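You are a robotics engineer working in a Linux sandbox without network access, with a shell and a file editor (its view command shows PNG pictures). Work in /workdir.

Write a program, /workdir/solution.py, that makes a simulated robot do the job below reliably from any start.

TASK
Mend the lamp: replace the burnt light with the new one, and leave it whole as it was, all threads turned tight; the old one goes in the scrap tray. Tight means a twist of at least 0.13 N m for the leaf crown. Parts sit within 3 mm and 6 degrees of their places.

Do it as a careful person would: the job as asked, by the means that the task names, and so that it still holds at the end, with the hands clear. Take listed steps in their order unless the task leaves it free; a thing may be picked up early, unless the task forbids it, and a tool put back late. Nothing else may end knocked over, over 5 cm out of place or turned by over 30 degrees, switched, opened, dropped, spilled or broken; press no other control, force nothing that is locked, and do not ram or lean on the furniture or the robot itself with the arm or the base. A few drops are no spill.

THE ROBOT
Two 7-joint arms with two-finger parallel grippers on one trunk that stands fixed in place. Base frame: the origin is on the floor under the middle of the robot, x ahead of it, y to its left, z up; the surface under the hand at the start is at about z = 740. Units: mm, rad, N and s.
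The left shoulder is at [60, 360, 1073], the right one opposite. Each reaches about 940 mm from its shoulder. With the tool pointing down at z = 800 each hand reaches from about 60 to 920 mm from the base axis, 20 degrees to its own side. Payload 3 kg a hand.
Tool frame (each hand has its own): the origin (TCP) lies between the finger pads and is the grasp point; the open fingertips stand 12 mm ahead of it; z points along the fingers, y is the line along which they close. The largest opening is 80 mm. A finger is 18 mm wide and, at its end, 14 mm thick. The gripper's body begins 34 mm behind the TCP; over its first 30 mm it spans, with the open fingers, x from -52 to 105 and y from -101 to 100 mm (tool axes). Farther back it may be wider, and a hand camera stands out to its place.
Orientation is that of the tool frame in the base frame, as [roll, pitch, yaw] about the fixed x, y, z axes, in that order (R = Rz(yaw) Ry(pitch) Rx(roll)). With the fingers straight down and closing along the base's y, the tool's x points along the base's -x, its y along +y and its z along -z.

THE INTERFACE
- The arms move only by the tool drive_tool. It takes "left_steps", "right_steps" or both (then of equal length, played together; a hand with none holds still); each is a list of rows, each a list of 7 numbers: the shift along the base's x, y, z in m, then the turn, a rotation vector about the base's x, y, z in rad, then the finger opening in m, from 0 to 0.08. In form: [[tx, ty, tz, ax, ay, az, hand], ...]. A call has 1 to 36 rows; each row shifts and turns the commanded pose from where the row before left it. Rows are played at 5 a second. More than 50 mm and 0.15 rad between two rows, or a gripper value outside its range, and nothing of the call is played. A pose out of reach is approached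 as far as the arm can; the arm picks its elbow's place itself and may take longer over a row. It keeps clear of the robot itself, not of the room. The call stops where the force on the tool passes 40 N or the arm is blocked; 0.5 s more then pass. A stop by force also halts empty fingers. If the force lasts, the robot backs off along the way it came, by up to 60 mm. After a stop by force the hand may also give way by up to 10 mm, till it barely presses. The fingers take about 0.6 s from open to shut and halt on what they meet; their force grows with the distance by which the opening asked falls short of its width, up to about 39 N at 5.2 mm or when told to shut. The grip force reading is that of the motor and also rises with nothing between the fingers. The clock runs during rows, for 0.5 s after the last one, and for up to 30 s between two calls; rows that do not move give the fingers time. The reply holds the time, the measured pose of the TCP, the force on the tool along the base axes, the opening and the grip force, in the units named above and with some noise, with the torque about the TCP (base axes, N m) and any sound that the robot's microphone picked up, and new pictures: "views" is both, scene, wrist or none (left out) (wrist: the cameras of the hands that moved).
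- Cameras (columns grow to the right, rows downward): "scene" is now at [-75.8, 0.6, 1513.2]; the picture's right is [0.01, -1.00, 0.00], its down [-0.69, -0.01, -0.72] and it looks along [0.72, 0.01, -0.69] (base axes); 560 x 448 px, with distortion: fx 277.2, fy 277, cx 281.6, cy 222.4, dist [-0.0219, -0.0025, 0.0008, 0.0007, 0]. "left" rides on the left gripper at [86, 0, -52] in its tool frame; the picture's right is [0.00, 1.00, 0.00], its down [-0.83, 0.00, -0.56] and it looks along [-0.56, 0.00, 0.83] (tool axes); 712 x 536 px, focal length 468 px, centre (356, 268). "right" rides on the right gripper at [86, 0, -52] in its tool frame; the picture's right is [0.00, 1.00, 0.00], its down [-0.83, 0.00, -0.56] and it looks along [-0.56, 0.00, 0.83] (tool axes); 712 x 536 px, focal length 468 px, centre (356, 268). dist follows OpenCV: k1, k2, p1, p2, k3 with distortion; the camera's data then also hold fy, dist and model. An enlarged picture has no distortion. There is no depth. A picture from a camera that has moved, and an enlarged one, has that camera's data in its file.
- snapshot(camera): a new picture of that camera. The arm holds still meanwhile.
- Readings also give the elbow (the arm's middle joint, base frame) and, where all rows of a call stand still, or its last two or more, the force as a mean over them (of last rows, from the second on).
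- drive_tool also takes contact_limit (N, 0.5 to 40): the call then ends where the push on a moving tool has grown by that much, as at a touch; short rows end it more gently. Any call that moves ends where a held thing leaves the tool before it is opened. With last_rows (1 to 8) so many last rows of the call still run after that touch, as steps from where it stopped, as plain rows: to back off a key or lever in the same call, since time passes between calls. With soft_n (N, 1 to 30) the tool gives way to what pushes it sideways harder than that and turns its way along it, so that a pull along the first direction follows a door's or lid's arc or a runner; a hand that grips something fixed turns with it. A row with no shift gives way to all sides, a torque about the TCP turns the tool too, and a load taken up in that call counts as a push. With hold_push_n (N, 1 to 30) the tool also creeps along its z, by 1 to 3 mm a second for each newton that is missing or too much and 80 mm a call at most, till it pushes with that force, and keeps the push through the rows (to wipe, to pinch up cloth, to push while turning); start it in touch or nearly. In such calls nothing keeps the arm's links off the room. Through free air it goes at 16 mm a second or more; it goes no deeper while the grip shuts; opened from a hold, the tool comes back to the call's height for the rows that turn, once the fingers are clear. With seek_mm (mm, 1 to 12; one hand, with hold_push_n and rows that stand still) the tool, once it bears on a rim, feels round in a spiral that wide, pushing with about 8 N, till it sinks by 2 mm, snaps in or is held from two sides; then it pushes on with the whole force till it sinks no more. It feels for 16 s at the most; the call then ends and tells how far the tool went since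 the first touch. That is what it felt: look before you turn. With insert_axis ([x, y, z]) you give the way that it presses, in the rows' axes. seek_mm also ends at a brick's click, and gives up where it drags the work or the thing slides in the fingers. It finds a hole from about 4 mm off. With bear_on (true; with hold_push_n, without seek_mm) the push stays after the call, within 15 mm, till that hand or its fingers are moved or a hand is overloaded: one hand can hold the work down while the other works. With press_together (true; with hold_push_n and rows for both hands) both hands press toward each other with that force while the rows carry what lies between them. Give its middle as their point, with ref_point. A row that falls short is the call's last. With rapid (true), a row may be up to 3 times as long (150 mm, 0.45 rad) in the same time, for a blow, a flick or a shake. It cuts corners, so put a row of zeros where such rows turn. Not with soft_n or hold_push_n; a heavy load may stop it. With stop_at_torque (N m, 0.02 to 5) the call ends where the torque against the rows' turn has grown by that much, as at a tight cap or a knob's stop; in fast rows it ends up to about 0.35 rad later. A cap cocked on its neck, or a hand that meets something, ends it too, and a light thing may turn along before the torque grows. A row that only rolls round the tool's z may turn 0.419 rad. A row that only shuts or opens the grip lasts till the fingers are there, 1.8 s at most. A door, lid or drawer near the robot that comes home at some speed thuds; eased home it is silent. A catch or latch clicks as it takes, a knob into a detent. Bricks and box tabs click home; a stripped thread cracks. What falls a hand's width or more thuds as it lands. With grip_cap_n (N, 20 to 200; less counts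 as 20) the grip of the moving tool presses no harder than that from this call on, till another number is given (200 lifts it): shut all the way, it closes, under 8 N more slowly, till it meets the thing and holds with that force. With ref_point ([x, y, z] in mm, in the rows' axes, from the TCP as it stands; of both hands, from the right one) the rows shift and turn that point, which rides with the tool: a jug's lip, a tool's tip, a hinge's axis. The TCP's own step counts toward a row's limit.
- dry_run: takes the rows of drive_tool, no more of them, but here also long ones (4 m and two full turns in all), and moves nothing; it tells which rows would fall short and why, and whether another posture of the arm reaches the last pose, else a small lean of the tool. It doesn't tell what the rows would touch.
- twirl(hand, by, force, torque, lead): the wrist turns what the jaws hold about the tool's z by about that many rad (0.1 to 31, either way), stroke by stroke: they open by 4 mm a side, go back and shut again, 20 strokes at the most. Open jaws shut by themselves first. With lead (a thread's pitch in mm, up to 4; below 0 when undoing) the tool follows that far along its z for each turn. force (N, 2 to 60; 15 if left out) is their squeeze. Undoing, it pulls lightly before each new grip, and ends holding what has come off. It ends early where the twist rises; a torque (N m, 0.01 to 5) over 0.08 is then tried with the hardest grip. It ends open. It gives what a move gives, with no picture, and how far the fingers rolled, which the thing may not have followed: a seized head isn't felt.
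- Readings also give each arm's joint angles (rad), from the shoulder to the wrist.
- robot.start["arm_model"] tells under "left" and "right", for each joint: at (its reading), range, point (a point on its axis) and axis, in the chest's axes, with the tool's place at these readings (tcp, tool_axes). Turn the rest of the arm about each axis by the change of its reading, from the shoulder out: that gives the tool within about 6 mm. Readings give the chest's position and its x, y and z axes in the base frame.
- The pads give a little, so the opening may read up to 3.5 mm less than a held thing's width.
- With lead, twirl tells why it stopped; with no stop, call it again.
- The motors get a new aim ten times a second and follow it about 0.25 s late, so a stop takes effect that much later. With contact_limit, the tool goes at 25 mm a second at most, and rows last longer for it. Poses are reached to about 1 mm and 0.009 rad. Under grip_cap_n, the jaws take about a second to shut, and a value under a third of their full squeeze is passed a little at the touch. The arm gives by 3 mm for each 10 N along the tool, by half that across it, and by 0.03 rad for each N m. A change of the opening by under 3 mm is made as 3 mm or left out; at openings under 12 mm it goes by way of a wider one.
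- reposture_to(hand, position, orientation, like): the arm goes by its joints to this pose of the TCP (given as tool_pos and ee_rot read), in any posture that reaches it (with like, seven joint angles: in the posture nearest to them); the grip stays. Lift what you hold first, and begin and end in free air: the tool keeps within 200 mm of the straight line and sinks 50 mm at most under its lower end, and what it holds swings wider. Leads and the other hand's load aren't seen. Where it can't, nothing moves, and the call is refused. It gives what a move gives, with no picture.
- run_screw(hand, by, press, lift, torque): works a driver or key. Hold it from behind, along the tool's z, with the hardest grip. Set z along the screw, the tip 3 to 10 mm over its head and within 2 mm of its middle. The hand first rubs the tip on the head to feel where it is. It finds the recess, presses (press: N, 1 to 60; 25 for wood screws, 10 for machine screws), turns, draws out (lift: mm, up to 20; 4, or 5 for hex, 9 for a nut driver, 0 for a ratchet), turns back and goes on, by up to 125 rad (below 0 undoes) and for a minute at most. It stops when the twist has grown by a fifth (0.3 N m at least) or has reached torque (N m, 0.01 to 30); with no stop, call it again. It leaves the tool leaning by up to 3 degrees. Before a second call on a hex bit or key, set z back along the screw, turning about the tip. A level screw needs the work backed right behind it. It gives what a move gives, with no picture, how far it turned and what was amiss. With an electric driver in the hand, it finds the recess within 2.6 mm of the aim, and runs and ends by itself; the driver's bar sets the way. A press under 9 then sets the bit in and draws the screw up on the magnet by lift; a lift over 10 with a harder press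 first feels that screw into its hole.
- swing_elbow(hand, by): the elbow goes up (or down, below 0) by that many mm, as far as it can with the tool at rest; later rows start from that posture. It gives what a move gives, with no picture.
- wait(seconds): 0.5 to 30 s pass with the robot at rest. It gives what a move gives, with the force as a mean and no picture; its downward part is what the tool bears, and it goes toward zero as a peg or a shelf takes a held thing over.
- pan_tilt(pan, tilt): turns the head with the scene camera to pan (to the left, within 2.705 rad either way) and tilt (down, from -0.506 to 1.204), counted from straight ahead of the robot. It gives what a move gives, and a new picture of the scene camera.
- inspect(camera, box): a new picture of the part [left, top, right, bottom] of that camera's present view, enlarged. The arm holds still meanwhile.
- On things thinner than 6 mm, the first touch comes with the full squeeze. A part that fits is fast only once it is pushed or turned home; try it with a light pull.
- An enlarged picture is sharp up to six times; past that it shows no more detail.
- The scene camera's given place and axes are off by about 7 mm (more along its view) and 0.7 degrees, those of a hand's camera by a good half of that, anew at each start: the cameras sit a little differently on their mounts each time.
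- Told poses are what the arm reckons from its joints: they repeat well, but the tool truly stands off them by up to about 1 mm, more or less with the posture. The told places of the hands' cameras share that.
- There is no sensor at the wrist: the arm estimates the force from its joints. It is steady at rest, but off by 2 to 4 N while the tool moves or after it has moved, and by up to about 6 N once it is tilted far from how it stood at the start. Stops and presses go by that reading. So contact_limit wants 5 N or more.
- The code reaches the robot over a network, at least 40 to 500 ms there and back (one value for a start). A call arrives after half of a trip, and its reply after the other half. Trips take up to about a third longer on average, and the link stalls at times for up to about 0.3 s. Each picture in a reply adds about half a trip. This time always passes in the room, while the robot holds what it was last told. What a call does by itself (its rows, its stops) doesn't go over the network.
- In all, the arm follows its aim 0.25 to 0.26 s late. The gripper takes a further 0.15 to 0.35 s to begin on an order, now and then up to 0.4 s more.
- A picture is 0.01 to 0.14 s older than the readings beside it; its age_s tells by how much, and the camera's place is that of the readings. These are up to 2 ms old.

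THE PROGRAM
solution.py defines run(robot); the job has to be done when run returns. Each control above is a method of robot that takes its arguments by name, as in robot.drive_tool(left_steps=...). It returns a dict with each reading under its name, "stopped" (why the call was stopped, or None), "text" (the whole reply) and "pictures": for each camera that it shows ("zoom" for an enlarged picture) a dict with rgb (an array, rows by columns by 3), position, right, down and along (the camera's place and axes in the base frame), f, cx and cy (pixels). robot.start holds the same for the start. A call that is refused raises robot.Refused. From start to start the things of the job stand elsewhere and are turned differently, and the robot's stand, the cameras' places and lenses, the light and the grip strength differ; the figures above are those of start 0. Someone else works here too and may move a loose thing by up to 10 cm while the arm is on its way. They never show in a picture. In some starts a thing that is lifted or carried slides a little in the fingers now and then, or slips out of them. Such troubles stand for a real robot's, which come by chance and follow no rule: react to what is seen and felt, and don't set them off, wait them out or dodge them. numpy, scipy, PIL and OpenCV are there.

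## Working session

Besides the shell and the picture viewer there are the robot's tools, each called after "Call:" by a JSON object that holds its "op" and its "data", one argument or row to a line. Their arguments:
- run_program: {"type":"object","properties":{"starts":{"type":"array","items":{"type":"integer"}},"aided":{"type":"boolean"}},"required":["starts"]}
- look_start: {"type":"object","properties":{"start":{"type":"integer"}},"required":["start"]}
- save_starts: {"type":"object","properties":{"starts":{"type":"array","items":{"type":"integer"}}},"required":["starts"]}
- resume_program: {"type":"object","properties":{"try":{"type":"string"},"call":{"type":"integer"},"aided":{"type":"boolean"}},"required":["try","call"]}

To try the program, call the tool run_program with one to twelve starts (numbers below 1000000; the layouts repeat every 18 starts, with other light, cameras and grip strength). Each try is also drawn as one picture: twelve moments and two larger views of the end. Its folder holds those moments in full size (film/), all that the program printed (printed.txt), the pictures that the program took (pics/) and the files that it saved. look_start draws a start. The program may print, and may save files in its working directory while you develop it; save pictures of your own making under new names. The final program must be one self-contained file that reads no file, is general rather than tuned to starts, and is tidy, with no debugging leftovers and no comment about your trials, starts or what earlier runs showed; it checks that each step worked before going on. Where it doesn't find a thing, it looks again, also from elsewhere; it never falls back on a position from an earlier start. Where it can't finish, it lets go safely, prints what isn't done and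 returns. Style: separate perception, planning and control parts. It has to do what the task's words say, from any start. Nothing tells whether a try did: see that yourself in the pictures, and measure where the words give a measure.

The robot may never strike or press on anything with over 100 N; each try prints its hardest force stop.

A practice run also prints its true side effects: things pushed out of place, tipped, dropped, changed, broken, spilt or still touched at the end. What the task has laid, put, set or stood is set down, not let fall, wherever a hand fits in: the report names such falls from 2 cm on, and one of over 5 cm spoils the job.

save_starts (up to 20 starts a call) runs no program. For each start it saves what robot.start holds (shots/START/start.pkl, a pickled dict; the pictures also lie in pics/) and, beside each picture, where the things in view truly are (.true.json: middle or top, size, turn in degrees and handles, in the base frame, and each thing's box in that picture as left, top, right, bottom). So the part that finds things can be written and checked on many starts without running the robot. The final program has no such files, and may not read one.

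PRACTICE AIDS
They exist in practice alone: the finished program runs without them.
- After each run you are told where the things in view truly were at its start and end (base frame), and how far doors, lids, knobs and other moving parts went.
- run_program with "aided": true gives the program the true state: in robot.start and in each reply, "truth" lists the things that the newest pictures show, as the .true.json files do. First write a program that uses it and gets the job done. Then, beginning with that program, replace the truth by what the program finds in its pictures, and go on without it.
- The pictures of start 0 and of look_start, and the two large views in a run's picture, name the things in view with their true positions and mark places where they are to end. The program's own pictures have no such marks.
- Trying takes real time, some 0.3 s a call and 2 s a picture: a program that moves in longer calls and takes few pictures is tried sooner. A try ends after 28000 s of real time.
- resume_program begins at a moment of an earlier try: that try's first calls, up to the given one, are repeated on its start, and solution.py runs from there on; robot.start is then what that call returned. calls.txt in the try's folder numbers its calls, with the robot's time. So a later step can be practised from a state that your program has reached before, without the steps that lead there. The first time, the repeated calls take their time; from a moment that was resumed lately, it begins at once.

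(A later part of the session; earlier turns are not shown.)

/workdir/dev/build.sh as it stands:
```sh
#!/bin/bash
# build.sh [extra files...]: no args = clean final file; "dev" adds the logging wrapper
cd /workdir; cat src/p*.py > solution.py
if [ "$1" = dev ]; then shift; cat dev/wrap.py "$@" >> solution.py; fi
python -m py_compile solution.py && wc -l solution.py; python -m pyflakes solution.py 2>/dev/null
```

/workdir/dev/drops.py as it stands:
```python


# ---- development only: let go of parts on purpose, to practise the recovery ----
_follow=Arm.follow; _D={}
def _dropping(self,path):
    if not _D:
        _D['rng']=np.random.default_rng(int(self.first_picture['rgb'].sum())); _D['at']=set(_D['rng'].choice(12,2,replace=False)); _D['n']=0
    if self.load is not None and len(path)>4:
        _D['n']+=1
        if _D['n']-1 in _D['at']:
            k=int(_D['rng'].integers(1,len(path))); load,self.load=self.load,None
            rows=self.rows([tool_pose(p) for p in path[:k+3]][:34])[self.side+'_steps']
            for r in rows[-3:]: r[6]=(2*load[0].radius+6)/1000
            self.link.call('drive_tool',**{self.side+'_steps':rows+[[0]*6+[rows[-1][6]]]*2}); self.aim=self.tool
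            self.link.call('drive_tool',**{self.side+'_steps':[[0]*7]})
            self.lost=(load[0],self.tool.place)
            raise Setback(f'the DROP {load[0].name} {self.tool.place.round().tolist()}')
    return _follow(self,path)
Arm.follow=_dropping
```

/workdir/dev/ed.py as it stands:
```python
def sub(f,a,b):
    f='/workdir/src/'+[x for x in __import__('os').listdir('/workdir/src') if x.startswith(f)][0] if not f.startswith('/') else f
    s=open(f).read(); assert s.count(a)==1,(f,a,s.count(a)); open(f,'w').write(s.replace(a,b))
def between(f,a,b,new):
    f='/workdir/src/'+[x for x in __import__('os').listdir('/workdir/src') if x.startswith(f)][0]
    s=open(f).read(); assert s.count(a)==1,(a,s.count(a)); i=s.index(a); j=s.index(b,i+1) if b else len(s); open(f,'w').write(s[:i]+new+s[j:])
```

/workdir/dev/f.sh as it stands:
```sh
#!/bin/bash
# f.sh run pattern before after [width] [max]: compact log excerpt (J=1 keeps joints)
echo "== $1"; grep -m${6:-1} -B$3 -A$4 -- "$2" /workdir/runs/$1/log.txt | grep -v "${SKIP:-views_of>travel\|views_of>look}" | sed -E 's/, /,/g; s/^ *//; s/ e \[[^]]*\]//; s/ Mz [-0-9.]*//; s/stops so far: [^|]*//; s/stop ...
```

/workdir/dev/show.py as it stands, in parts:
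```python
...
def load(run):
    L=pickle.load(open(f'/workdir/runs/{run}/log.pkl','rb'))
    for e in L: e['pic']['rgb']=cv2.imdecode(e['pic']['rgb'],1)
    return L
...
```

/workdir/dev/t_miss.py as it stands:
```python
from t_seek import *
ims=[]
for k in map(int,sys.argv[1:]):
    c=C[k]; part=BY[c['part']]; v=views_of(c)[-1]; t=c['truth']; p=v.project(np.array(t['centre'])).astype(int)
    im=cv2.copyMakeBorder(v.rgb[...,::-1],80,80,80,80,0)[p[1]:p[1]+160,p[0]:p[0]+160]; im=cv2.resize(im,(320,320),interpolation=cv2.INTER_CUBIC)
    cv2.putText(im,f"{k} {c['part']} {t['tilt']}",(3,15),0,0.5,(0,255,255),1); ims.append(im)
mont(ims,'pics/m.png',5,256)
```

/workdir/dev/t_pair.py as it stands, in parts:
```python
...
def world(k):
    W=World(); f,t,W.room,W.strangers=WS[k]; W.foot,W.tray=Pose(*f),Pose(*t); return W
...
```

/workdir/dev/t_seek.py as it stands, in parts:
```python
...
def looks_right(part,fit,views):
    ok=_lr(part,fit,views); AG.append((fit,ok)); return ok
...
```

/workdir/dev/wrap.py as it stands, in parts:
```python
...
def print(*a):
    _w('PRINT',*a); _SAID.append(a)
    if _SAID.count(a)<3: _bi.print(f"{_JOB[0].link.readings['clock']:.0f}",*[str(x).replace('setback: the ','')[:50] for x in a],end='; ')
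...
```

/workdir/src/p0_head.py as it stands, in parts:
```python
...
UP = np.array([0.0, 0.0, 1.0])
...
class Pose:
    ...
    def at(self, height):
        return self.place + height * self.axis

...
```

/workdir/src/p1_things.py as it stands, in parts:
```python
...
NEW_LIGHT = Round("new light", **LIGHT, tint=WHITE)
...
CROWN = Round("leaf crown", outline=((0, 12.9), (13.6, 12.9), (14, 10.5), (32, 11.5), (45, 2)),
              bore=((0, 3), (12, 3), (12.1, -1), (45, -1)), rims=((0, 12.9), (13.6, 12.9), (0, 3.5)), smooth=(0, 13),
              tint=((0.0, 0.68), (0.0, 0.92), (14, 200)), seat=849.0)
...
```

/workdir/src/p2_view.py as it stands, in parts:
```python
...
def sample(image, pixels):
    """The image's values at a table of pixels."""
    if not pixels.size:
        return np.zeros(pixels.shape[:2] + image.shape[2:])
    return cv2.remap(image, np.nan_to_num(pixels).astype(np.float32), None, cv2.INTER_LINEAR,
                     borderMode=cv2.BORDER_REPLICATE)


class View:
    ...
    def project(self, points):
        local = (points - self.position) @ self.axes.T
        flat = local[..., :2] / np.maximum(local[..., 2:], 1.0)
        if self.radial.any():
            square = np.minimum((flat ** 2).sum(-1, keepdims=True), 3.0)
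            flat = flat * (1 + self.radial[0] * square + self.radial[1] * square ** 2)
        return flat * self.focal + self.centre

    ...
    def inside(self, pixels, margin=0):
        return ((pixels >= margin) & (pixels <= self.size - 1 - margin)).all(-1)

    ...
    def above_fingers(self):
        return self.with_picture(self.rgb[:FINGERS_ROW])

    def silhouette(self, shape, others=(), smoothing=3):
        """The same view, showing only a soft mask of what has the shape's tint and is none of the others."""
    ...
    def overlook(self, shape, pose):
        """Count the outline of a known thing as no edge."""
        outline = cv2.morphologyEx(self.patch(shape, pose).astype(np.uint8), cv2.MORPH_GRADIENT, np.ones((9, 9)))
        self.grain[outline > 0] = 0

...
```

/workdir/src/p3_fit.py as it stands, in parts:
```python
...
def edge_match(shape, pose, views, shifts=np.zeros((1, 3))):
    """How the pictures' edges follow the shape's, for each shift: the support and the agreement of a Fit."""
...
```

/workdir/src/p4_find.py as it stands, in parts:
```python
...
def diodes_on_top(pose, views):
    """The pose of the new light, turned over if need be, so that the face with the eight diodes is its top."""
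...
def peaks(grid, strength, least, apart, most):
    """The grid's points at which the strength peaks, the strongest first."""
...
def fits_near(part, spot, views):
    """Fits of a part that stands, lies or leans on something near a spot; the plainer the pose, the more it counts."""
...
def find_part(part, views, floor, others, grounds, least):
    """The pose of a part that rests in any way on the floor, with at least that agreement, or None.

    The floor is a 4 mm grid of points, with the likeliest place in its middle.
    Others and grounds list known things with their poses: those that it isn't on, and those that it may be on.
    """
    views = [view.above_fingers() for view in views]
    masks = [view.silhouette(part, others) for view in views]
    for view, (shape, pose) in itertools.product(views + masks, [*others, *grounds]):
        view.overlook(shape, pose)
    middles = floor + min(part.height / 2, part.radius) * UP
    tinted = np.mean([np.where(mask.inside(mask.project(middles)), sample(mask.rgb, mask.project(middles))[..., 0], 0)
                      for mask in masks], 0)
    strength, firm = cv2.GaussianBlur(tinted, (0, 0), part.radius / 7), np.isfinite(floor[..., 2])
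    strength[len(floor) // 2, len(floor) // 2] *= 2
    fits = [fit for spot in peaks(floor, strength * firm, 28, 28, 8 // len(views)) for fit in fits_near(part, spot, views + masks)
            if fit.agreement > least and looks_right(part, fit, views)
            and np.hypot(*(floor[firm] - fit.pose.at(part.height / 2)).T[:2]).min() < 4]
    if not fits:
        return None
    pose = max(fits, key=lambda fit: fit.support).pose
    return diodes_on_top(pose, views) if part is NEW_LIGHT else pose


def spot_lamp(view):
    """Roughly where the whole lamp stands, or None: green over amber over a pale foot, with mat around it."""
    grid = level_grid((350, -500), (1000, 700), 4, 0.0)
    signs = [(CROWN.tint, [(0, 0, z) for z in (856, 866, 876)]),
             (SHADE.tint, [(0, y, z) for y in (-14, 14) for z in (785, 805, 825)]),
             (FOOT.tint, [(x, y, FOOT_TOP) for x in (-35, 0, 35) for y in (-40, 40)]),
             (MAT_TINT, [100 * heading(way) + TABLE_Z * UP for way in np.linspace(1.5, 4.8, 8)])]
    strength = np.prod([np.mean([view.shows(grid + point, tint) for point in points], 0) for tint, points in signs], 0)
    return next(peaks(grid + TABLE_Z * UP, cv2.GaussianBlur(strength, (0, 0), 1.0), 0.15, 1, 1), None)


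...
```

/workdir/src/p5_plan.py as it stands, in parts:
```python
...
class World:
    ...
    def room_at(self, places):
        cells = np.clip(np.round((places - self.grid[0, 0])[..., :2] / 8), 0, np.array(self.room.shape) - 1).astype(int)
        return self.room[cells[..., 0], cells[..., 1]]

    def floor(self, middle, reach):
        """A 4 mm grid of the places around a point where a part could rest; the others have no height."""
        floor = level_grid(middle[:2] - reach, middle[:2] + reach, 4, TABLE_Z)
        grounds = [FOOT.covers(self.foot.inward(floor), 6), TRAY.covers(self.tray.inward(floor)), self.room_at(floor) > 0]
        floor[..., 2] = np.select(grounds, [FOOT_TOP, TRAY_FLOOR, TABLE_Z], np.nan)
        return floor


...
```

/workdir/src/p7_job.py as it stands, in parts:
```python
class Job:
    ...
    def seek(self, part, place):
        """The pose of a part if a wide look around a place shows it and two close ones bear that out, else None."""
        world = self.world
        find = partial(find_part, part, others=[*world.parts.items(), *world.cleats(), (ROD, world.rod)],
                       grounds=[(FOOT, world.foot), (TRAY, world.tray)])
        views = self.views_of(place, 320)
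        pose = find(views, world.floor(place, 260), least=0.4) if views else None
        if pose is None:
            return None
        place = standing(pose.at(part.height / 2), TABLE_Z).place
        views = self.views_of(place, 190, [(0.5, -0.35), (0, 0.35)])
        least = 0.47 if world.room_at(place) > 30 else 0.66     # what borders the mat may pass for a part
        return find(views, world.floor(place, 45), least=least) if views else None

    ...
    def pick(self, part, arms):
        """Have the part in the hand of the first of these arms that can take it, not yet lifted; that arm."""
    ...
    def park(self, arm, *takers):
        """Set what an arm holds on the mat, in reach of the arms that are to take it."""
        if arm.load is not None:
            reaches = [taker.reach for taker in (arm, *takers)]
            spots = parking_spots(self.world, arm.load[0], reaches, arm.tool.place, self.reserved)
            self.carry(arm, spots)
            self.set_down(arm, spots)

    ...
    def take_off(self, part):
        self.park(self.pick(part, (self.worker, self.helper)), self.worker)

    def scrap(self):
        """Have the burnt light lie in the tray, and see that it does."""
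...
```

```bash
cd /workdir && cat > dev/r_seek2.py <<'E'
import pickle,sys,collections,numpy as np
R=pickle.load(open(f'/workdir/dev/seek_{sys.argv[1]}.pkl','rb'))
for part in sorted({r[0][3] for r in R}):
  for kind in('wide','close'):
    T=[];N=[];B=[];none=[]
    for r,F in R:
        if r[3]!=part or r[4]!=kind: continue
        good=[f for f in F if f[3] and f[4]<8 and f[5]<10]; bad=[f for f in F if f[3] and f[4]>30]
        if good: f=max(good); T.append((f[1],f[2],r[0]))
        elif r[5]=='MISS': none.append(r[0])
        for L,b in((N,[f for f in bad if f[6]>30]),(B,[f for f in bad if 0<f[6]<=30])):
            if b: f=max(b,key=lambda f:f[1]+f[2]); L.append((f[1],f[2],r[0]))
    s=lambda L:' '.join(f'{a:.2f}/{b:.2f}#{k}'.replace('0.','.') for a,b,k in L)
    print(part,kind,len(T),'\n  true low',s(sorted(T)[:7]),'\n  false',s(sorted(N,key=lambda x:-x[0]-x[1])[:6]),'\n  border',s(sorted(B,key=lambda x:-x[0]-x[1])[:4]),' unfit',none)
E
for i in $(seq 56); do [ -f dev/seek_a.pkl ] && break; sleep 10; done; python dev/r_seek2.py a
```

```text
brass collar wide 28 
  true low .29/.83#237 .42/.88#236 .44/.93#234 .81/.97#260 .86/.97#2023 .87/.97#273 .87/.97#1429 
  false .87/.91#1427 .24/.62#1805 .43/.40#1807 .27/.53#1709 .26/.51#112 .22/.51#13 
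  border .64/.78#236 .48/.61#817 .47/.47#234 .43/.39#1807  unfit []
brass collar close 24 
  true low .48/.89#235 .79/.88#77 .85/.88#261 .86/.87#113 .86/.90#1430 .87/.88#535 .87/.93#2022 
  false .86/.93#1428 
  border .31/.38#239 .31/.34#1816 .31/.31#1808 .20/.17#1811  unfit []
burnt light wide 41 
  true low .47/.52#884 .56/.62#1763 .56/.71#888 .57/.71#886 .60/.59#548 .60/.90#910 .64/.63#552 
  false .92/.91#904 .88/.86#811 
  border .53/.58#505 .52/.52#509 .43/.47#552 .34/.30#548  unfit []
burnt light close 35 
  true low .58/.67#885 .58/.67#887 .58/.67#889 .61/.63#300 .65/.82#529 .69/.71#1667 .69/.88#911 
  false .81/.89#905 .80/.86#812 
  border .24/.24#510  unfit []
citrine shade wide 38 
  true low .65/.80#9 .70/.76#39 .80/.90#91 .83/.90#1783 .84/.78#353 .85/.79#957 .85/.91#48 
  false .87/.85#1424 .84/.78#283 .59/.87#123 .54/.90#1737 .48/.86#271 .47/.77#957 
  border .48/.79#1424  unfit [248, 250, 1489, 1490, 1491]
citrine shade close 38 
  true low .70/.90#46 .71/.95#92 .73/.87#1434 .73/.94#213 .74/.88#1698 .74/.90#1189 .74/.95#352 
  false .76/.92#284 .77/.86#1425 
  border   unfit []
frosted diffuser wide 39 
  true low .58/.84#2029 .62/.81#223 .75/.84#187 .78/.91#106 .79/.87#49 .81/.90#1473 .83/.94#1741 
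  false .96/.96#1676 .94/.95#1678 .94/.94#1684 .94/.94#1686 .35/.38#1441 .26/.32#2027 
  border .84/.84#1443 .80/.75#1182 .74/.72#1662 .53/.56#1453  unfit []
frosted diffuser close 40 
  true low .57/.75#224 .62/.75#2030 .62/.81#167 .63/.75#74 .66/.78#107 .67/.84#1173 .68/.76#50 
  false .89/.94#1677 .89/.93#1679 .88/.92#1685 .88/.92#1687 .24/.20#839 .22/.19#837 
  border   unfit []
leaf crown wide 37 
  true low .30/.51#2035 .31/.51#2036 .52/.46#1477 .54/.49#809 .55/.66#274 .56/.55#491 .58/.59#2015 
  false .34/.66#971 .36/.50#921 
  border   unfit []
leaf crown close 36 
  true low .42/.69#2041 .44/.74#2045 .46/.50#808 .47/.50#806 .47/.75#2039 .48/.57#847 .50/.61#936 
  false .36/.66#926 .36/.64#1488 .39/.60#500 .34/.61#869 .38/.50#34 .35/.51#2010 
  border   unfit []
new light wide 54 
  true low .44/.82#834 .51/.87#832 .63/.82#19 .67/.81#227 .69/.88#2 .72/.85#229 .72/.89#281 
  false .94/.95#842 .93/.94#828 .85/.96#1997 .65/.69#104 .58/.60#1400 .53/.48#787 
  border .74/.78#787 .62/.66#495 .58/.64#532 .59/.62#227  unfit [713]
new light close 81 
  true low .44/.66#833 .46/.67#835 .53/.61#228 .53/.65#20 .64/.74#62 .65/.84#3 .72/.87#282 
  false .87/.92#843 .77/.91#1998 
  border .42/.50#948 .31/.33#991  unfit []
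```

```bash
cd /workdir/dev && python - <<'E'
from ed import *
between('p4','    views = [view.above_fingers() for view in views]\n    masks','def spot_lamp','''    plain, views = ([view.above_fingers() for view in views] for _ in range(2))
    masks = [view.silhouette(part, others) for view in views]
    for view, (shape, pose) in itertools.product(views + masks, [*others, *grounds]):
        view.overlook(shape, pose)
    middles = floor + min(part.height / 2, part.radius) * UP
    tinted = np.mean([np.where(mask.inside(mask.project(middles)), sample(mask.rgb, mask.project(middles))[..., 0], 0)
                      for mask in masks], 0)
    strength, firm, fits = cv2.GaussianBlur(tinted, (0, 0), part.radius / 7), np.isfinite(floor[..., 2]), []
    strength[len(floor) // 2, len(floor) // 2] *= 2
    for spot in peaks(floor, strength * firm, 28, 28, 8 // len(views)):
        for fit in fits_near(part, spot, views + masks):
            fit.agreement = (fit.agreement + edge_match(part, fit.pose, plain)[1][0]) / 2
            on_floor = np.hypot(*(floor[firm] - fit.pose.at(part.height / 2)).T[:2]).min() < 4
            if on_floor and fit.agreement > least and looks_right(part, fit, plain):
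                fits.append(fit)
    if not fits:
        return None
    pose = max(fits, key=lambda fit: fit.support).pose
    return diodes_on_top(pose, plain) if part is NEW_LIGHT else pose


''')
sub('p7','least=0.4)','least=0.37)')
sub('p7','least = 0.47 if world.room_at(place) > 30 else 0.66','least = 0.45 if world.room_at(place) > 30 else 0.58')
E
cd ..; python dev/t_miss.py 1489 833 2041 884 ; python dev/t_seek.py 82 237 833 2035 2041 1489 948 236 787 495 | tail -10
```

```text
82 020_start8 47 burnt light wide ok 0.64 2.3 0 0 1.1
237 021_start2 60 brass collar wide ok 0.56 1.1 0 0 9.9
833 024_start22 38 new light close ok 0.55 0.5 0 0 2.7
2035 032_start209 12 leaf crown wide ok 0.4 1.4 3 89 2.1
2041 032_start209 20 leaf crown close ok 0.55 0.8 1 89 6.3
1489 027_start158 26 citrine shade wide MISS 0 0 0 90 0.1
948 025_start133 8 new light close FALSE 0.43 272.9 84 0 9.4
236 021_start2 57 brass collar wide ok 0.65 0.5 0 0 7.9
787 023_start22 146 new light wide FALSE 0.75 281.1 83 0 4.3
495 023_start17 52 new light wide ok 0.94 1.1 0 0 1.6
```

View /workdir/pics/m.png

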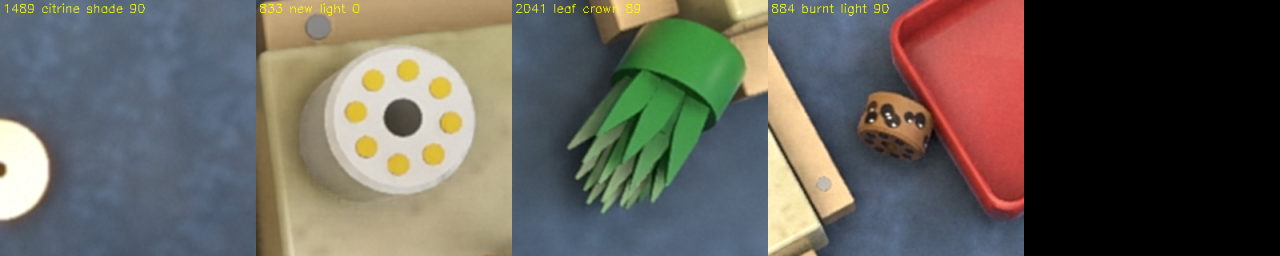

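```bash
cd /workdir && dev/build.sh dev dev/drops.py && rm -rf backup/src_033 && cp -r src backup/src_033
```

```text
2039 solution.py
```

Call:
{"op": "run_program", "data": {
  "starts": [209,212,213,214,215,216,217,218,219,220,221,222],
  "aided": true
}}

```text
start 209: the program ran to its end; ended at 797 s after 479 calls; force stops 0; side effects: none; picture: runs/033_start209/film.png
truly, at the start (base frame, mm): citrine shade middle [785.0, 10.0, 804.0], turned -90.0 degrees; brass collar middle [785.0, 10.0, 842.0], turned -90.0 degrees; new light middle [654.0, -220.0, 748.0], turned -146.0 degrees; leaf crown middle [785.0, 10.0, 871.0], turned -90.0 degrees; scrap tray top [807.0, -127.0, 744.0], turned -109.0 degrees
truly, at the end (base frame, mm): citrine shade middle [785.0, 10.0, 804.0], turned -135.0 degrees; brass collar middle [785.0, 10.0, 842.0], turned -90.0 degrees; leaf crown middle [785.0, 10.0, 871.0], turned -80.0 degrees; burnt light middle [799.0, -123.0, 752.0], turned -44.0 degrees; scrap tray top [808.0, -128.0, 744.0], turned -109.0 degrees
124 DROP leaf crown [748.0, 39.0, 900.0]; 231 DROP citrine shade [586.0, 69.0, 841.0]; 445 burnt light slipped out of the hand; 791 done: the lamp is mended;

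start 212: the program ran to its end; ended at 3918 s after 1595 calls; force stops 0; side effects: none; picture: runs/033_start212/film.png
truly, at the start (base frame, mm): citrine shade middle [785.0, 60.0, 804.0], turned -90.0 degrees; brass collar middle [785.0, 60.0, 842.0], turned -90.0 degrees; new light middle [659.0, -77.0, 748.0], turned 96.0 degrees; leaf crown middle [785.0, 60.0, 871.0], turned -90.0 degrees; scrap tray top [775.0, -190.0, 744.0], turned -90.0 degrees; scrap tray middle [775.0, -190.0, 751.0], turned -90.0 degrees; marble lamp foot middle [785.0, 60.0, 800.0], turned -90.0 degrees
truly, at the end (base frame, mm): frosted diffuser middle [122.0, -113.0, 76.0], turned -173.0 degrees; citrine shade middle [634.0, 261.0, 776.0], turned -78.0 degrees; brass collar middle [633.0, 140.0, 747.0], turned -92.0 degrees; new light middle [784.0, 61.0, 776.0], turned 110.0 degrees; leaf crown middle [750.0, 261.0, 762.0], turned 60.0 degrees; burnt light middle [775.0, -189.0, 752.0], turned -11.0 degrees; scrap tray top [776.0, -190.0, 744.0], turned -90.0 degrees
132 leaf crown slipped out of the hand; 175 DROP leaf crown [774.0, 283.0, 803.0]; 481 burnt light isn't where it was; 557 DROP frosted diffuser [781.0, 62.0, 932.0]; 957 frosted diffuser isn't to be seen; 1275 frosted diffuser isn't to be seen; 3913 not done: put on the frosted diffuser; put on the citrine sh;

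start 213: the program ran to its end; ended at 896 s after 498 calls; force stops 0; side effects: none; picture: runs/033_start213/film.png
truly, at the start (base frame, mm): citrine shade middle [785.0, 160.0, 804.0], turned -90.0 degrees; brass collar middle [785.0, 160.0, 842.0], turned -90.0 degrees; new light middle [656.0, 30.0, 748.0], turned 108.0 degrees; leaf crown middle [785.0, 160.0, 871.0], turned -90.0 degrees; scrap tray top [824.0, -50.0, 744.0], turned 124.0 degrees
truly, at the end (base frame, mm): citrine shade middle [786.0, 160.0, 804.0], turned 47.0 degrees; brass collar middle [786.0, 160.0, 842.0], turned -90.0 degrees; leaf crown middle [785.0, 160.0, 871.0], turned 13.0 degrees; burnt light middle [824.0, -51.0, 752.0], turned -22.0 degrees; scrap tray top [825.0, -51.0, 744.0], turned 124.0 degrees
203 DROP citrine shade [659.0, 217.0, 913.0]; 269 left hand finds no free way; 508 DROP frosted diffuser [783.0, 159.0, 932.0]; 712 leaf crown isn't where it was; 890 done: the lamp is mended;

start 214: the program ran to its end; ended at 675 s after 393 calls; force stops 0; side effects: none; picture: runs/033_start214/film.png
truly, at the start (base frame, mm): citrine shade middle [785.0, 160.0, 804.0], turned -90.0 degrees; brass collar middle [785.0, 160.0, 842.0], turned -90.0 degrees; new light middle [664.0, 30.0, 748.0], turned -27.0 degrees; leaf crown middle [785.0, 160.0, 871.0], turned -90.0 degrees; scrap tray top [775.0, -90.0, 744.0], turned -90.0 degrees; scrap tray middle [775.0, -90.0, 751.0], turned -90.0 degrees; marble lamp foot middle [785.0, 160.0, 800.0], turned -90.0 degrees
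truly, at the end (base frame, mm): citrine shade middle [785.0, 160.0, 804.0], turned -85.0 degrees; brass collar middle [785.0, 161.0, 842.0], turned -84.0 degrees; leaf crown middle [785.0, 160.0, 871.0], turned 20.0 degrees; burnt light middle [775.0, -91.0, 752.0], turned -26.0 degrees; scrap tray top [776.0, -91.0, 744.0], turned -90.0 degrees
400 DROP citrine shade [784.0, 160.0, 933.0]; 460 DROP citrine shade [782.0, 161.0, 959.0]; 670 done: the lamp is mended;

start 215: the program ran to its end; ended at 2209 s after 1246 calls; force stops 0; side effects: pine crown on the floor; picture: runs/033_start215/film.png
truly, at the start (base frame, mm): citrine shade middle [685.0, 110.0, 804.0], turned -90.0 degrees; brass collar middle [685.0, 110.0, 842.0], turned -90.0 degrees; new light middle [667.0, -126.0, 748.0], turned -78.0 degrees; leaf crown middle [685.0, 110.0, 871.0], turned -90.0 degrees; scrap tray top [750.0, -18.0, 744.0], turned -11.0 degrees; marble lamp foot middle [685.0, 110.0, 800.0], turned -90.0 degrees
truly, at the end (base frame, mm): citrine shade middle [687.0, 109.0, 804.0], turned -102.0 degrees; brass collar middle [686.0, 109.0, 843.0], turned -91.0 degrees; leaf crown middle [288.0, -474.0, 14.0], turned 8.0 degrees; burnt light middle [743.0, -17.0, 752.0], turned 58.0 degrees; scrap tray top [750.0, -18.0, 744.0], turned -11.0 degrees
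134 DROP leaf crown [672.0, 118.0, 937.0]; 300 DROP citrine shade [608.0, 260.0, 839.0]; 384 citrine shade isn't where it was; 713 citrine shade has moved; 799 leaf crown isn't where it was; 966 leaf crown isn't to be seen; 1125 leaf crown isn't to be seen; 2204 not done: screw the leaf crown tight; see that the burnt lig;

start 216: the program ran to its end; ended at 863 s after 468 calls; force stops 0; side effects: none; picture: runs/033_start216/film.png
truly, at the start (base frame, mm): citrine shade middle [735.0, 210.0, 804.0], turned -90.0 degrees; brass collar middle [735.0, 210.0, 842.0], turned -90.0 degrees; new light middle [622.0, 158.0, 748.0], turned 0.0 degrees; leaf crown middle [735.0, 210.0, 871.0], turned -90.0 degrees; scrap tray top [725.0, -40.0, 744.0], turned -90.0 degrees; scrap tray middle [725.0, -40.0, 751.0], turned -90.0 degrees
truly, at the end (base frame, mm): citrine shade middle [735.0, 210.0, 804.0], turned -91.0 degrees; brass collar middle [735.0, 210.0, 842.0], turned -91.0 degrees; leaf crown middle [735.0, 210.0, 871.0], turned 84.0 degrees; burnt light middle [726.0, -40.0, 752.0], turned -28.0 degrees; scrap tray top [725.0, -40.0, 744.0], turned -90.0 degrees
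139 DROP leaf crown [724.0, 232.0, 900.0]; 243 leaf crown slipped out of the hand; 291 DROP leaf crown [703.0, 448.0, 802.0]; 857 done: the lamp is mended;

start 217: the program ran to its end; ended at 1014 s after 564 calls; force stops 0; side effects: none; picture: runs/033_start217/film.png
truly, at the start (base frame, mm): citrine shade middle [635.0, 10.0, 804.0], turned -90.0 degrees; brass collar middle [635.0, 10.0, 842.0], turned -90.0 degrees; new light middle [669.0, -133.0, 748.0], turned 95.0 degrees; leaf crown middle [635.0, 10.0, 871.0], turned -90.0 degrees; scrap tray top [625.0, -240.0, 744.0], turned -90.0 degrees; scrap tray middle [625.0, -240.0, 751.0], turned -90.0 degrees; marble lamp foot middle [635.0, 10.0, 800.0], turned -90.0 degrees
truly, at the end (base frame, mm): citrine shade middle [636.0, 9.0, 804.0], turned -89.0 degrees; brass collar middle [635.0, 9.0, 842.0], turned -89.0 degrees; leaf crown middle [635.0, 10.0, 871.0], turned 146.0 degrees; burnt light middle [625.0, -241.0, 752.0], turned -79.0 degrees; scrap tray top [625.0, -241.0, 744.0], turned -90.0 degrees
324 new light isn't where it was; 531 DROP leaf crown [522.0, 74.0, 834.0]; 629 DROP leaf crown [501.0, 82.0, 818.0]; 808 leaf crown isn't to be seen; 1007 done: the lamp is mended;

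start 218: the program ran to its end; ended at 994 s after 500 calls; force stops 0; side effects: none; picture: runs/033_start218/film.png
truly, at the start (base frame, mm): citrine shade middle [685.0, 110.0, 804.0], turned -90.0 degrees; brass collar middle [685.0, 110.0, 842.0], turned -90.0 degrees; new light middle [752.0, -86.0, 748.0], turned 58.0 degrees; leaf crown middle [685.0, 110.0, 871.0], turned -90.0 degrees; scrap tray top [644.0, -128.0, 744.0], turned 126.0 degrees; scrap tray middle [644.0, -128.0, 751.0], turned 126.0 degrees; marble lamp foot middle [685.0, 110.0, 800.0], turned -90.0 degrees
truly, at the end (base frame, mm): citrine shade middle [686.0, 110.0, 804.0], turned -83.0 degrees; brass collar middle [685.0, 110.0, 842.0], turned -126.0 degrees; leaf crown middle [685.0, 110.0, 871.0], turned 15.0 degrees; burnt light middle [645.0, -127.0, 752.0], turned 7.0 degrees; scrap tray top [644.0, -129.0, 744.0], turned 126.0 degrees
366 new light isn't where it was; 537 DROP brass collar [686.0, 111.0, 892.0]; 598 brass collar isn't where it was; 661 DROP brass collar [685.0, 111.0, 892.0]; 988 done: the lamp is mended;

start 219: the program ran to its end; ended at 934 s after 471 calls; force stops 0; side effects: none; picture: runs/033_start219/film.png
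truly, at the start (base frame, mm): citrine shade middle [785.0, 10.0, 804.0], turned -90.0 degrees; brass collar middle [785.0, 10.0, 842.0], turned -90.0 degrees; new light middle [649.0, -52.0, 748.0], turned 151.0 degrees; leaf crown middle [785.0, 10.0, 871.0], turned -90.0 degrees; scrap tray top [761.0, -230.0, 744.0], turned -56.0 degrees; scrap tray middle [761.0, -230.0, 751.0], turned -56.0 degrees
truly, at the end (base frame, mm): citrine shade middle [785.0, 9.0, 804.0], turned -95.0 degrees; brass collar middle [785.0, 9.0, 842.0], turned -175.0 degrees; leaf crown middle [785.0, 10.0, 871.0], turned 22.0 degrees; burnt light middle [761.0, -231.0, 752.0], turned -16.0 degrees; scrap tray top [761.0, -230.0, 744.0], turned -56.0 degrees
187 DROP brass collar [771.0, 87.0, 885.0]; 559 DROP frosted diffuser [698.0, 23.0, 910.0]; 626 citrine shade isn't where it was; 926 done: the lamp is mended;

start 220: the program ran to its end; ended at 835 s after 418 calls; force stops 0; side effects: none; picture: runs/033_start220/film.png
truly, at the start (base frame, mm): citrine shade middle [785.0, 160.0, 804.0], turned -90.0 degrees; brass collar middle [785.0, 160.0, 842.0], turned -90.0 degrees; new light middle [645.0, 48.0, 748.0], turned 108.0 degrees; leaf crown middle [785.0, 160.0, 871.0], turned -90.0 degrees; scrap tray top [775.0, -90.0, 744.0], turned -90.0 degrees; scrap tray middle [775.0, -90.0, 751.0], turned -90.0 degrees
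truly, at the end (base frame, mm): citrine shade middle [785.0, 161.0, 804.0], turned -91.0 degrees; brass collar middle [785.0, 161.0, 842.0], turned -92.0 degrees; leaf crown middle [785.0, 160.0, 871.0], turned 21.0 degrees; burnt light middle [776.0, -89.0, 752.0], turned 136.0 degrees; scrap tray top [777.0, -93.0, 744.0], turned -90.0 degrees
334 DROP burnt light [751.0, 18.0, 833.0]; 362 hand met something on its way to the burnt light; 511 DROP frosted diffuser [781.0, 222.0, 924.0]; 829 done: the lamp is mended;

start 221: the program ran to its end; ended at 794 s after 426 calls; force stops 0; side effects: none; picture: runs/033_start221/film.png
truly, at the start (base frame, mm): citrine shade middle [735.0, 110.0, 804.0], turned -90.0 degrees; brass collar middle [735.0, 110.0, 842.0], turned -90.0 degrees; new light middle [754.0, -18.0, 748.0], turned 24.0 degrees; leaf crown middle [735.0, 110.0, 871.0], turned -90.0 degrees; scrap tray top [725.0, -140.0, 744.0], turned -90.0 degrees; scrap tray middle [725.0, -140.0, 751.0], turned -90.0 degrees; marble lamp foot middle [735.0, 110.0, 800.0], turned -90.0 degrees
truly, at the end (base frame, mm): citrine shade middle [735.0, 110.0, 804.0], turned -92.0 degrees; brass collar middle [735.0, 110.0, 842.0], turned -91.0 degrees; leaf crown middle [735.0, 110.0, 871.0], turned 15.0 degrees; burnt light middle [725.0, -140.0, 752.0], turned -25.0 degrees; scrap tray top [725.0, -140.0, 744.0], turned -90.0 degrees
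231 DROP frosted diffuser [631.0, 356.0, 839.0]; 317 DROP frosted diffuser [589.0, 302.0, 829.0]; 788 done: the lamp is mended;

start 222: the program ran to its end; ended at 725 s after 423 calls; force stops 0; side effects: none; picture: runs/033_start222/film.png
truly, at the start (base frame, mm): citrine shade middle [635.0, 160.0, 804.0], turned -90.0 degrees; brass collar middle [635.0, 160.0, 842.0], turned -90.0 degrees; new light middle [523.0, 114.0, 748.0], turned 66.0 degrees; leaf crown middle [635.0, 160.0, 871.0], turned -90.0 degrees; scrap tray top [519.0, -16.0, 744.0], turned -107.0 degrees; marble lamp foot middle [635.0, 160.0, 800.0], turned -90.0 degrees; scrap tray middle [519.0, -16.0, 751.0], turned -107.0 degrees
truly, at the end (base frame, mm): citrine shade middle [635.0, 160.0, 804.0], turned -90.0 degrees; brass collar middle [636.0, 160.0, 842.0], turned -98.0 degrees; leaf crown middle [635.0, 160.0, 871.0], turned 16.0 degrees; burnt light middle [519.0, -15.0, 752.0], turned -119.0 degrees; scrap tray top [519.0, -16.0, 744.0], turned -107.0 degrees
243 DROP frosted diffuser [631.0, 451.0, 839.0]; 379 DROP burnt light [612.0, 132.0, 921.0]; 720 done: the lamp is mended;
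```

```bash
cd /workdir && cat > dev/track.py <<'E'
# track.py run 'part': the true positions of a part over the run, where they change
import sys,pickle,numpy as np
L=pickle.load(open(f'/workdir/runs/{sys.argv[1]}/log.pkl','rb')); last=None; seen=None
for i,e in enumerate(L):
    for t in e['truth'] or []:
        if t['name']==sys.argv[2] and 'centre' in t:
            if last is None or np.abs(np.subtract(t['centre'],last)).max()>2: print(f"(last same at pic {seen}) pic {i} #{e['call']}",t['centre'],'tilt',t['tilt'],e['tag'][-40:]); last=t['centre']
            seen=i
E
python dev/track.py 033_start215 'leaf crown'; echo; python dev/track.py 033_start215 'citrine shade' | cut -c1-130; echo; python dev/track.py 033_start217 'leaf crown' | tail -14| cut -c1-130;  echo; python dev/track.py 033_start212 'frosted diffuser' | tail -4
```

```text
(last same at pic None) pic 0 #5 [685.0, 110.0, 871.0] tilt 0 survey scene_views
(last same at pic 9) pic 10 #76 [684.0, 110.0, 902.0] tilt 0 ke_off park carry lift look_in_hand look
(last same at pic 10) pic 11 #82 [367.0, 248.0, 754.0] tilt 89 locate look_at_lamp views_of look
(last same at pic 26) pic 27 #138 [514.0, 206.0, 795.0] tilt 93 take_off park carry look_in_hand look
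(last same at pic 27) pic 28 #148 [506.0, 210.0, 753.0] tilt 89 take_off park set_down look
(last same at pic 36) pic 37 #194 [288.0, -474.0, 14.0] tilt 89 locate seek views_of look

(last same at pic None) pic 0 #5 [685.0, 110.0, 804.0] tilt 0 survey scene_views
(last same at pic 35) pic 36 #184 [684.0, 109.0, 907.0] tilt 0 ke_off park carry lift look_in_hand look
(last same at pic 36) pic 37 #194 [483.0, 381.0, 768.0] tilt 90 locate seek views_of look
(last same at pic 41) pic 42 #215 [541.0, 402.0, 811.0] tilt 90 take_off park carry look_in_hand look
(last same at pic 42) pic 43 #223 [556.0, 401.0, 767.0] tilt 90 take_off park set_down look
(last same at pic 48) pic 49 #262 [564.0, 378.0, 817.0] tilt 179 take_off park carry look_in_hand look
(last same at pic 49) pic 71 #410 [564.0, 378.0, 776.0] tilt 180 t_on thread fetch pick look_in_hand look
(last same at pic 71) pic 72 #414 [686.0, 109.0, 908.0] tilt 180 put_on thread look_in_hand look
(last same at pic 72) pic 73 #423 [686.0, 108.0, 804.0] tilt 180 on check_seat look_at_lamp views_of look

(last same at pic None) pic 0 #5 [635.0, 10.0, 871.0] tilt 0 survey scene_views
(last same at pic 9) pic 10 #76 [635.0, 10.0, 895.0] tilt 0 ke_off park carry lift look_in_hand look
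(last same at pic 10) pic 11 #80 [490.0, 93.0, 801.0] tilt 0 take_off park carry look_in_hand look
(last same at pic 11) pic 12 #88 [490.0, 93.0, 762.0] tilt 0 take_off park set_down look
(last same at pic 56) pic 57 #329 [538.0, 45.0, 754.0] tilt 89 locate seek views_of engage calibrate
(last same at pic 66) pic 67 #365 [491.0, 93.0, 804.0] tilt 18 hread fetch park carry look_in_hand look
(last same at pic 67) pic 68 #373 [484.0, 92.0, 762.0] tilt 0 screw_on thread fetch park set_down look
(last same at pic 70) pic 71 #391 [491.0, 87.0, 762.0] tilt 0 locate seek views_of look
(last same at pic 100) pic 101 #506 [634.0, 8.0, 895.0] tilt 0 screw_on thread look_in_hand look
(last same at pic 101) pic 102 #510 [634.0, 7.0, 882.0] tilt 0 screw_on thread look_in_hand look
(last same at pic 103) pic 104 #559 [635.0, 10.0, 871.0] tilt 0 on check_seat look_at_lamp views_of look

(last same at pic 35) pic 36 #192 [785.0, 62.0, 902.0] tilt 1 ke_off park carry lift look_in_hand look
(last same at pic 36) pic 37 #195 [610.0, 20.0, 811.0] tilt 1 take_off park carry look_in_hand look
(last same at pic 37) pic 38 #203 [610.0, 21.0, 770.0] tilt 0 take_off park set_down look
(last same at pic 62) pic 74 #407 [122.0, -113.0, 76.0] tilt 180 locate seek views_of look
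```

```bash
cd /workdir && grep -A70 "DROP leaf crown .501" runs/033_start217/log.txt | grep "PIC\|SEE" | sed 's/locate>seek>views_of>look//; s/SEE find_part leaf crown//' | head -16 | cut -c1-120; python dev/t_one.py 'leaf crown' 033_start217 72,73
```

```text
#391 PIC 71 
      [493.1, 89.1, 739.9] tilt 0.0  ERR [2.1, 2.1] z 740.0 tilt 0 ag [0.57] 1.5s
#394 PIC 72 
#397 PIC 73 
      None ag [] 3.5s
#402 PIC 74 
      [490.5, 88.4, 739.9] tilt 0.0  ERR [-0.5, 1.4] z 740.0 tilt 0 ag [0.5] 1.6s
#407 PIC 75 
#410 PIC 76 
      None ag [] 3.5s
#413 PIC 77 
      None ag [] 0.1s
#416 PIC 78 
      [491.9, 86.9, 739.6] tilt 0.0  ERR [0.9, -0.1] z 740.0 tilt 0 ag [0.62] 1.7s
#419 PIC 79 
#422 PIC 80 
([491.0, 87.0, 762.0], 0)
spot [491.  87. 740.] [(44, 0.38, 0, True), (6, 0.22, 180, False), (1, 0.2, 86, False), (42, 0.4, 13, True)]
(array([491.93,  87.37, 762.47]), np.float64(0.0))
```

View /workdir/pics/m.png

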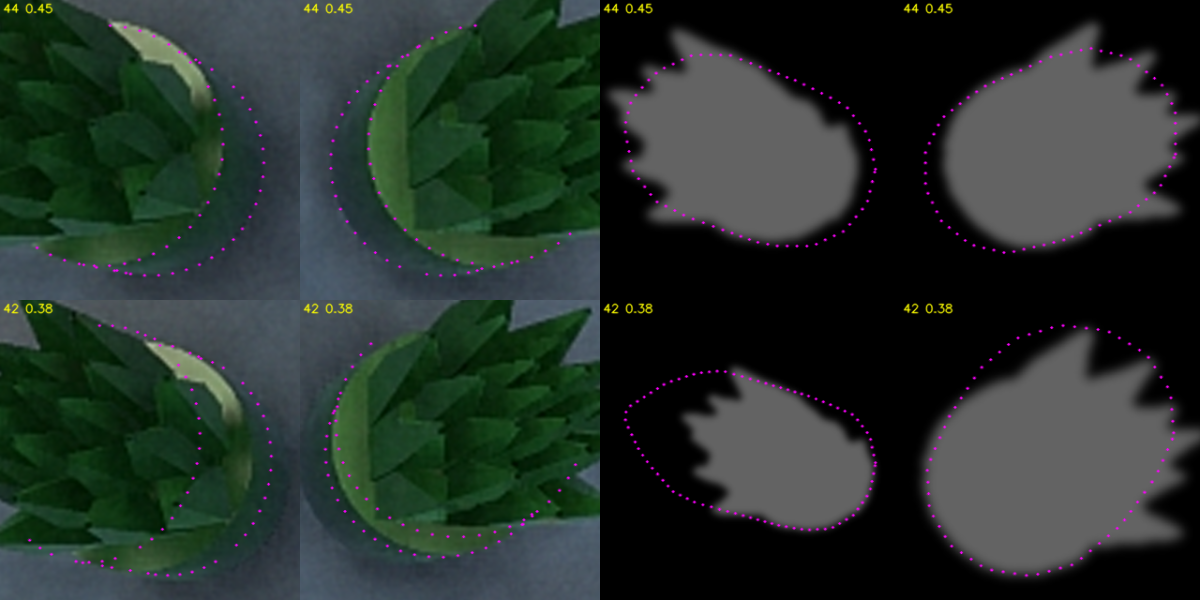

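```bash
cd /workdir/dev && python - <<'E'
from ed import *
sub('p4','''    plain, views = (''','''    least *= 0.72 if part is CROWN else 1       # its outline is ragged, but nothing else is green
    plain, views = (''')
sub('p7','''        self.park(self.pick(part, (self.worker, self.helper)), self.worker)

    def scrap''','''        """Stand a part on the mat, gripping anew if it lies there and could roll away."""
        for _ in range(3):
            self.park(self.pick(part, (self.worker, self.helper)), self.worker)
            if np.sin(self.world.parts[part].tilt) < 0.5:
                return

    def scrap''')
E
cd ..; cat > dev/t_margin.py <<'E'
import glob,re,ast,collections,sys
R=collections.defaultdict(list)
for f in sorted(glob.glob(f'runs/{sys.argv[1]}/log.txt')):
    for a in open(f):
        m=re.search(r'SEE (find_again|find_on_rod) (\w+ \w+) (None)?.* ag \[([\d.-]+)\]',a)
        if m: R[m.group(1),m.group(2),bool(m.group(3))].append(float(m.group(4)))
for k,v in sorted(R.items()): print(*k[:2],'REJ' if k[2] else 'ok',len(v),sorted(v,reverse=k[2])[:10])
E
python dev/t_margin.py '0[23][8123]_*' | cut -c1-150; dev/f.sh 033_start220 "met something" 8 8 150 1;  dev/f.sh 033_start213 "no free way" 7 1 150 1; dev/f.sh 033_start216 "slipped" 9 0 150 1
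```

```text
find_again brass collar ok 254 [0.52, 0.56, 0.57, 0.58, 0.58, 0.59, 0.59, 0.59, 0.6, 0.6]
find_again brass collar REJ 3 [0.17, 0.11, 0.07]
find_again burnt light ok 368 [0.53, 0.53, 0.53, 0.54, 0.54, 0.55, 0.55, 0.55, 0.55, 0.56]
find_again burnt light REJ 5 [0.9, 0.26, 0.06, 0.02, 0.02]
find_again citrine shade ok 272 [0.37, 0.43, 0.52, 0.6, 0.62, 0.64, 0.64, 0.64, 0.65, 0.65]
find_again citrine shade REJ 13 [0.13, 0.06, 0.06, 0.06, 0.05, 0.05, 0.05, 0.04, 0.04, 0.04]
find_again frosted diffuser ok 249 [0.59, 0.61, 0.61, 0.61, 0.62, 0.63, 0.63, 0.64, 0.64, 0.64]
find_again frosted diffuser REJ 1 [0.02]
find_again leaf crown ok 256 [0.32, 0.33, 0.34, 0.34, 0.34, 0.34, 0.34, 0.34, 0.34, 0.35]
find_again leaf crown REJ 4 [0.15, 0.11, 0.09, 0.01]
find_again new light ok 99 [0.61, 0.8, 0.83, 0.83, 0.84, 0.84, 0.84, 0.84, 0.84, 0.85]
find_again new light REJ 8 [0.27, 0.08, 0.02, 0.02, 0.01, 0.01, 0.01, 0.01]
find_on_rod brass collar ok 69 [0.74, 0.75, 0.75, 0.75, 0.76, 0.76, 0.77, 0.78, 0.78, 0.78]
find_on_rod brass collar REJ 4 [0.56, 0.53, 0.5, 0.47]
find_on_rod burnt light ok 1 [0.71]
find_on_rod burnt light REJ 4 [0.11, 0.1, 0.1, 0.07]
find_on_rod citrine shade ok 80 [0.3, 0.32, 0.34, 0.35, 0.35, 0.36, 0.36, 0.37, 0.38, 0.84]
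find_on_rod citrine shade REJ 15 [0.3, 0.29, 0.28, 0.27, 0.27, 0.27, 0.27, 0.26, 0.26, 0.23]
find_on_rod frosted diffuser ok 73 [0.63, 0.66, 0.66, 0.67, 0.67, 0.68, 0.68, 0.68, 0.68, 0.68]
find_on_rod frosted diffuser REJ 13 [0.19, 0.19, 0.18, 0.17, 0.17, 0.16, 0.16, 0.16, 0.16, 0.16]
find_on_rod leaf crown ok 68 [0.61, 0.64, 0.64, 0.68, 0.68, 0.69, 0.69, 0.7, 0.7, 0.71]
find_on_rod leaf crown REJ 14 [0.72, 0.71, 0.69, 0.69, 0.68, 0.63, 0.62, 0.59, 0.59, 0.58]
find_on_rod new light ok 74 [0.46, 0.58, 0.6, 0.62, 0.63, 0.63, 0.64, 0.64, 0.64, 0.64]
find_on_rod new light REJ 18 [0.33, 0.32, 0.31, 0.31, 0.3, 0.3, 0.3, 0.29, 0.29, 0.29]
== 033_start220
SEE find_part burnt light [734.2,-15.8,740.5] tilt 0.0  ERR [-0.8,-0.8] z 740.0 tilt 0 ag [0.81] 1.4s
#196 354 l close_in>set_opening [697.2,77.7,837.7] -0.42 0.616 F [-0.6,1.5,-1.4] g 45.9 
#198 356 l close_in>travel [731.7,-14.4,807.4] -0.51 0.699 F [-0.2,0.9,-2.4] g 45.9 
#199 PIC 33 scrap>pick>close_in>look
SEE find_again burnt light [734.1,-15.6,740.4] tilt 0.0  ERR [-0.9,-0.6] z 740.0 tilt 0 ag [0.77] 0.2s
#200 358 l pick>close_in [731.3,-13.8,807.8] -0.51 0.698 F [-0.5,1.3,-2.3] g 45.9 
#201 360 l close_in>feel [731.8,-14.6,768.5] -0.51 0.698 F [-1.1,0.3,0.1] g 45.9 row 10: TOUCHQ [0.508,1.025,-0.072,1.599,-0.386,-0.194,-2.752] [336.0
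#202 362 l close_in>feel [731.9,-14.2,768.2] -0.51 0.698 F [-1.2,0.5,0.0] g 45.9 row 3: TOUCHQ [0.508,1.026,-0.072,1.599,-0.391,-0.195,-2.749] [336.0,
PRINT setback: the hand met something on its way to the burnt light
#203 363 l recover>set_opening [731.8,-14.3,768.1] -0.51 0.698 F [-1.0,0.2,-0.6] g 75.8 
#204 370 l recover>feel [731.6,-13.5,914.3] -0.51 0.696 F [-0.9,1.1,-1.5] g 75.8 
#206 375 l go_home>travel [399.3,500.9,1089.7] 1.2 -0.003 F [1.5,-0.4,-0.6] g 75.8 
SEE find_part burnt light [734.1,-15.9,740.2] tilt 0.0  ERR [-0.9,-0.9] z 740.0 tilt 0 ag [0.79] 0.5s
== 033_start213
SEE find_part citrine shade [546.2,230.2,768.4] tilt 89.9  ERR [-0.2,0.8] z 733.0 tilt 90 ag [0.83] 8.9s
#158 261 r go_home>travel [399.4,-500.2,1090.1] -1.21 0.005 F [-0.4,0.4,-1.9] g 80.1 
#159 262 l close_in>set_opening [399.4,499.1,1089.6] 1.21 0.002 F [-0.8,0.0,0.0] g 75.6 
#161 265 l travel>untwist [570.1,615.4,1020.0] 1.21 0.623 F [-2.8,0.9,0.3] g 75.6 
#162 268 l untwist>untwist [533.9,597.7,1019.6] 1.2 -0.003 F [-0.1,2.1,0.2] g 75.6 
#163 269 l untwist>untwist [534.2,597.4,1019.7] 1.2 -0.003 F [0.0,2.1,0.1] g 75.6 
PRINT setback: the left hand finds no free way
#165 271 l go_home>travel [399.8,500.3,1089.5] 1.2 0.0 F [0.5,-0.3,0.5] g 75.6 
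== 033_start216
#135 PIC 25 take_off>pick>close_in>look
SEE find_again leaf crown [772.5,523.8,754.6] tilt 90.2  ERR [0.5,0.3] z 737.0 tilt 89 ag [0.64] 0.1s
#136 227 l pick>close_in [772.3,523.5,806.9] -1.6 0.8 F [0.8,-1.2,0.7] g 43.9 
#137 229 l close_in>feel [772.2,523.5,757.5] -1.6 0.8 F [-0.3,-0.4,0.9] g 43.9 
#138 231 l grasp>set_opening [772.1,523.5,757.0] -1.6 0.8 F [-0.3,-0.7,0.7] g 24.7 
#139 PIC 26 take_off>pick>look_in_hand>look
SEE pose_in_hand leaf crown [771.6,523.4,754.1] tilt 90.2  ERR [-0.1,-0.0] z 737.0 tilt 89 ag [0.55] 0.3s
#140 234 l carry>lift [771.8,523.8,799.9] -1.6 0.799 F [0.8,0.2,0.3] g 24.7 
#142 243 l carry>travel [724.2,469.0,797.6] 1.59 0.456 F [1.2,-2.3,1.3] g 0.0 row 36: the held thing left the toolQ [0.297,0.824,-0.433,1.714,-0.232,0
PRINT setback: the leaf crown slipped out of the hand
```

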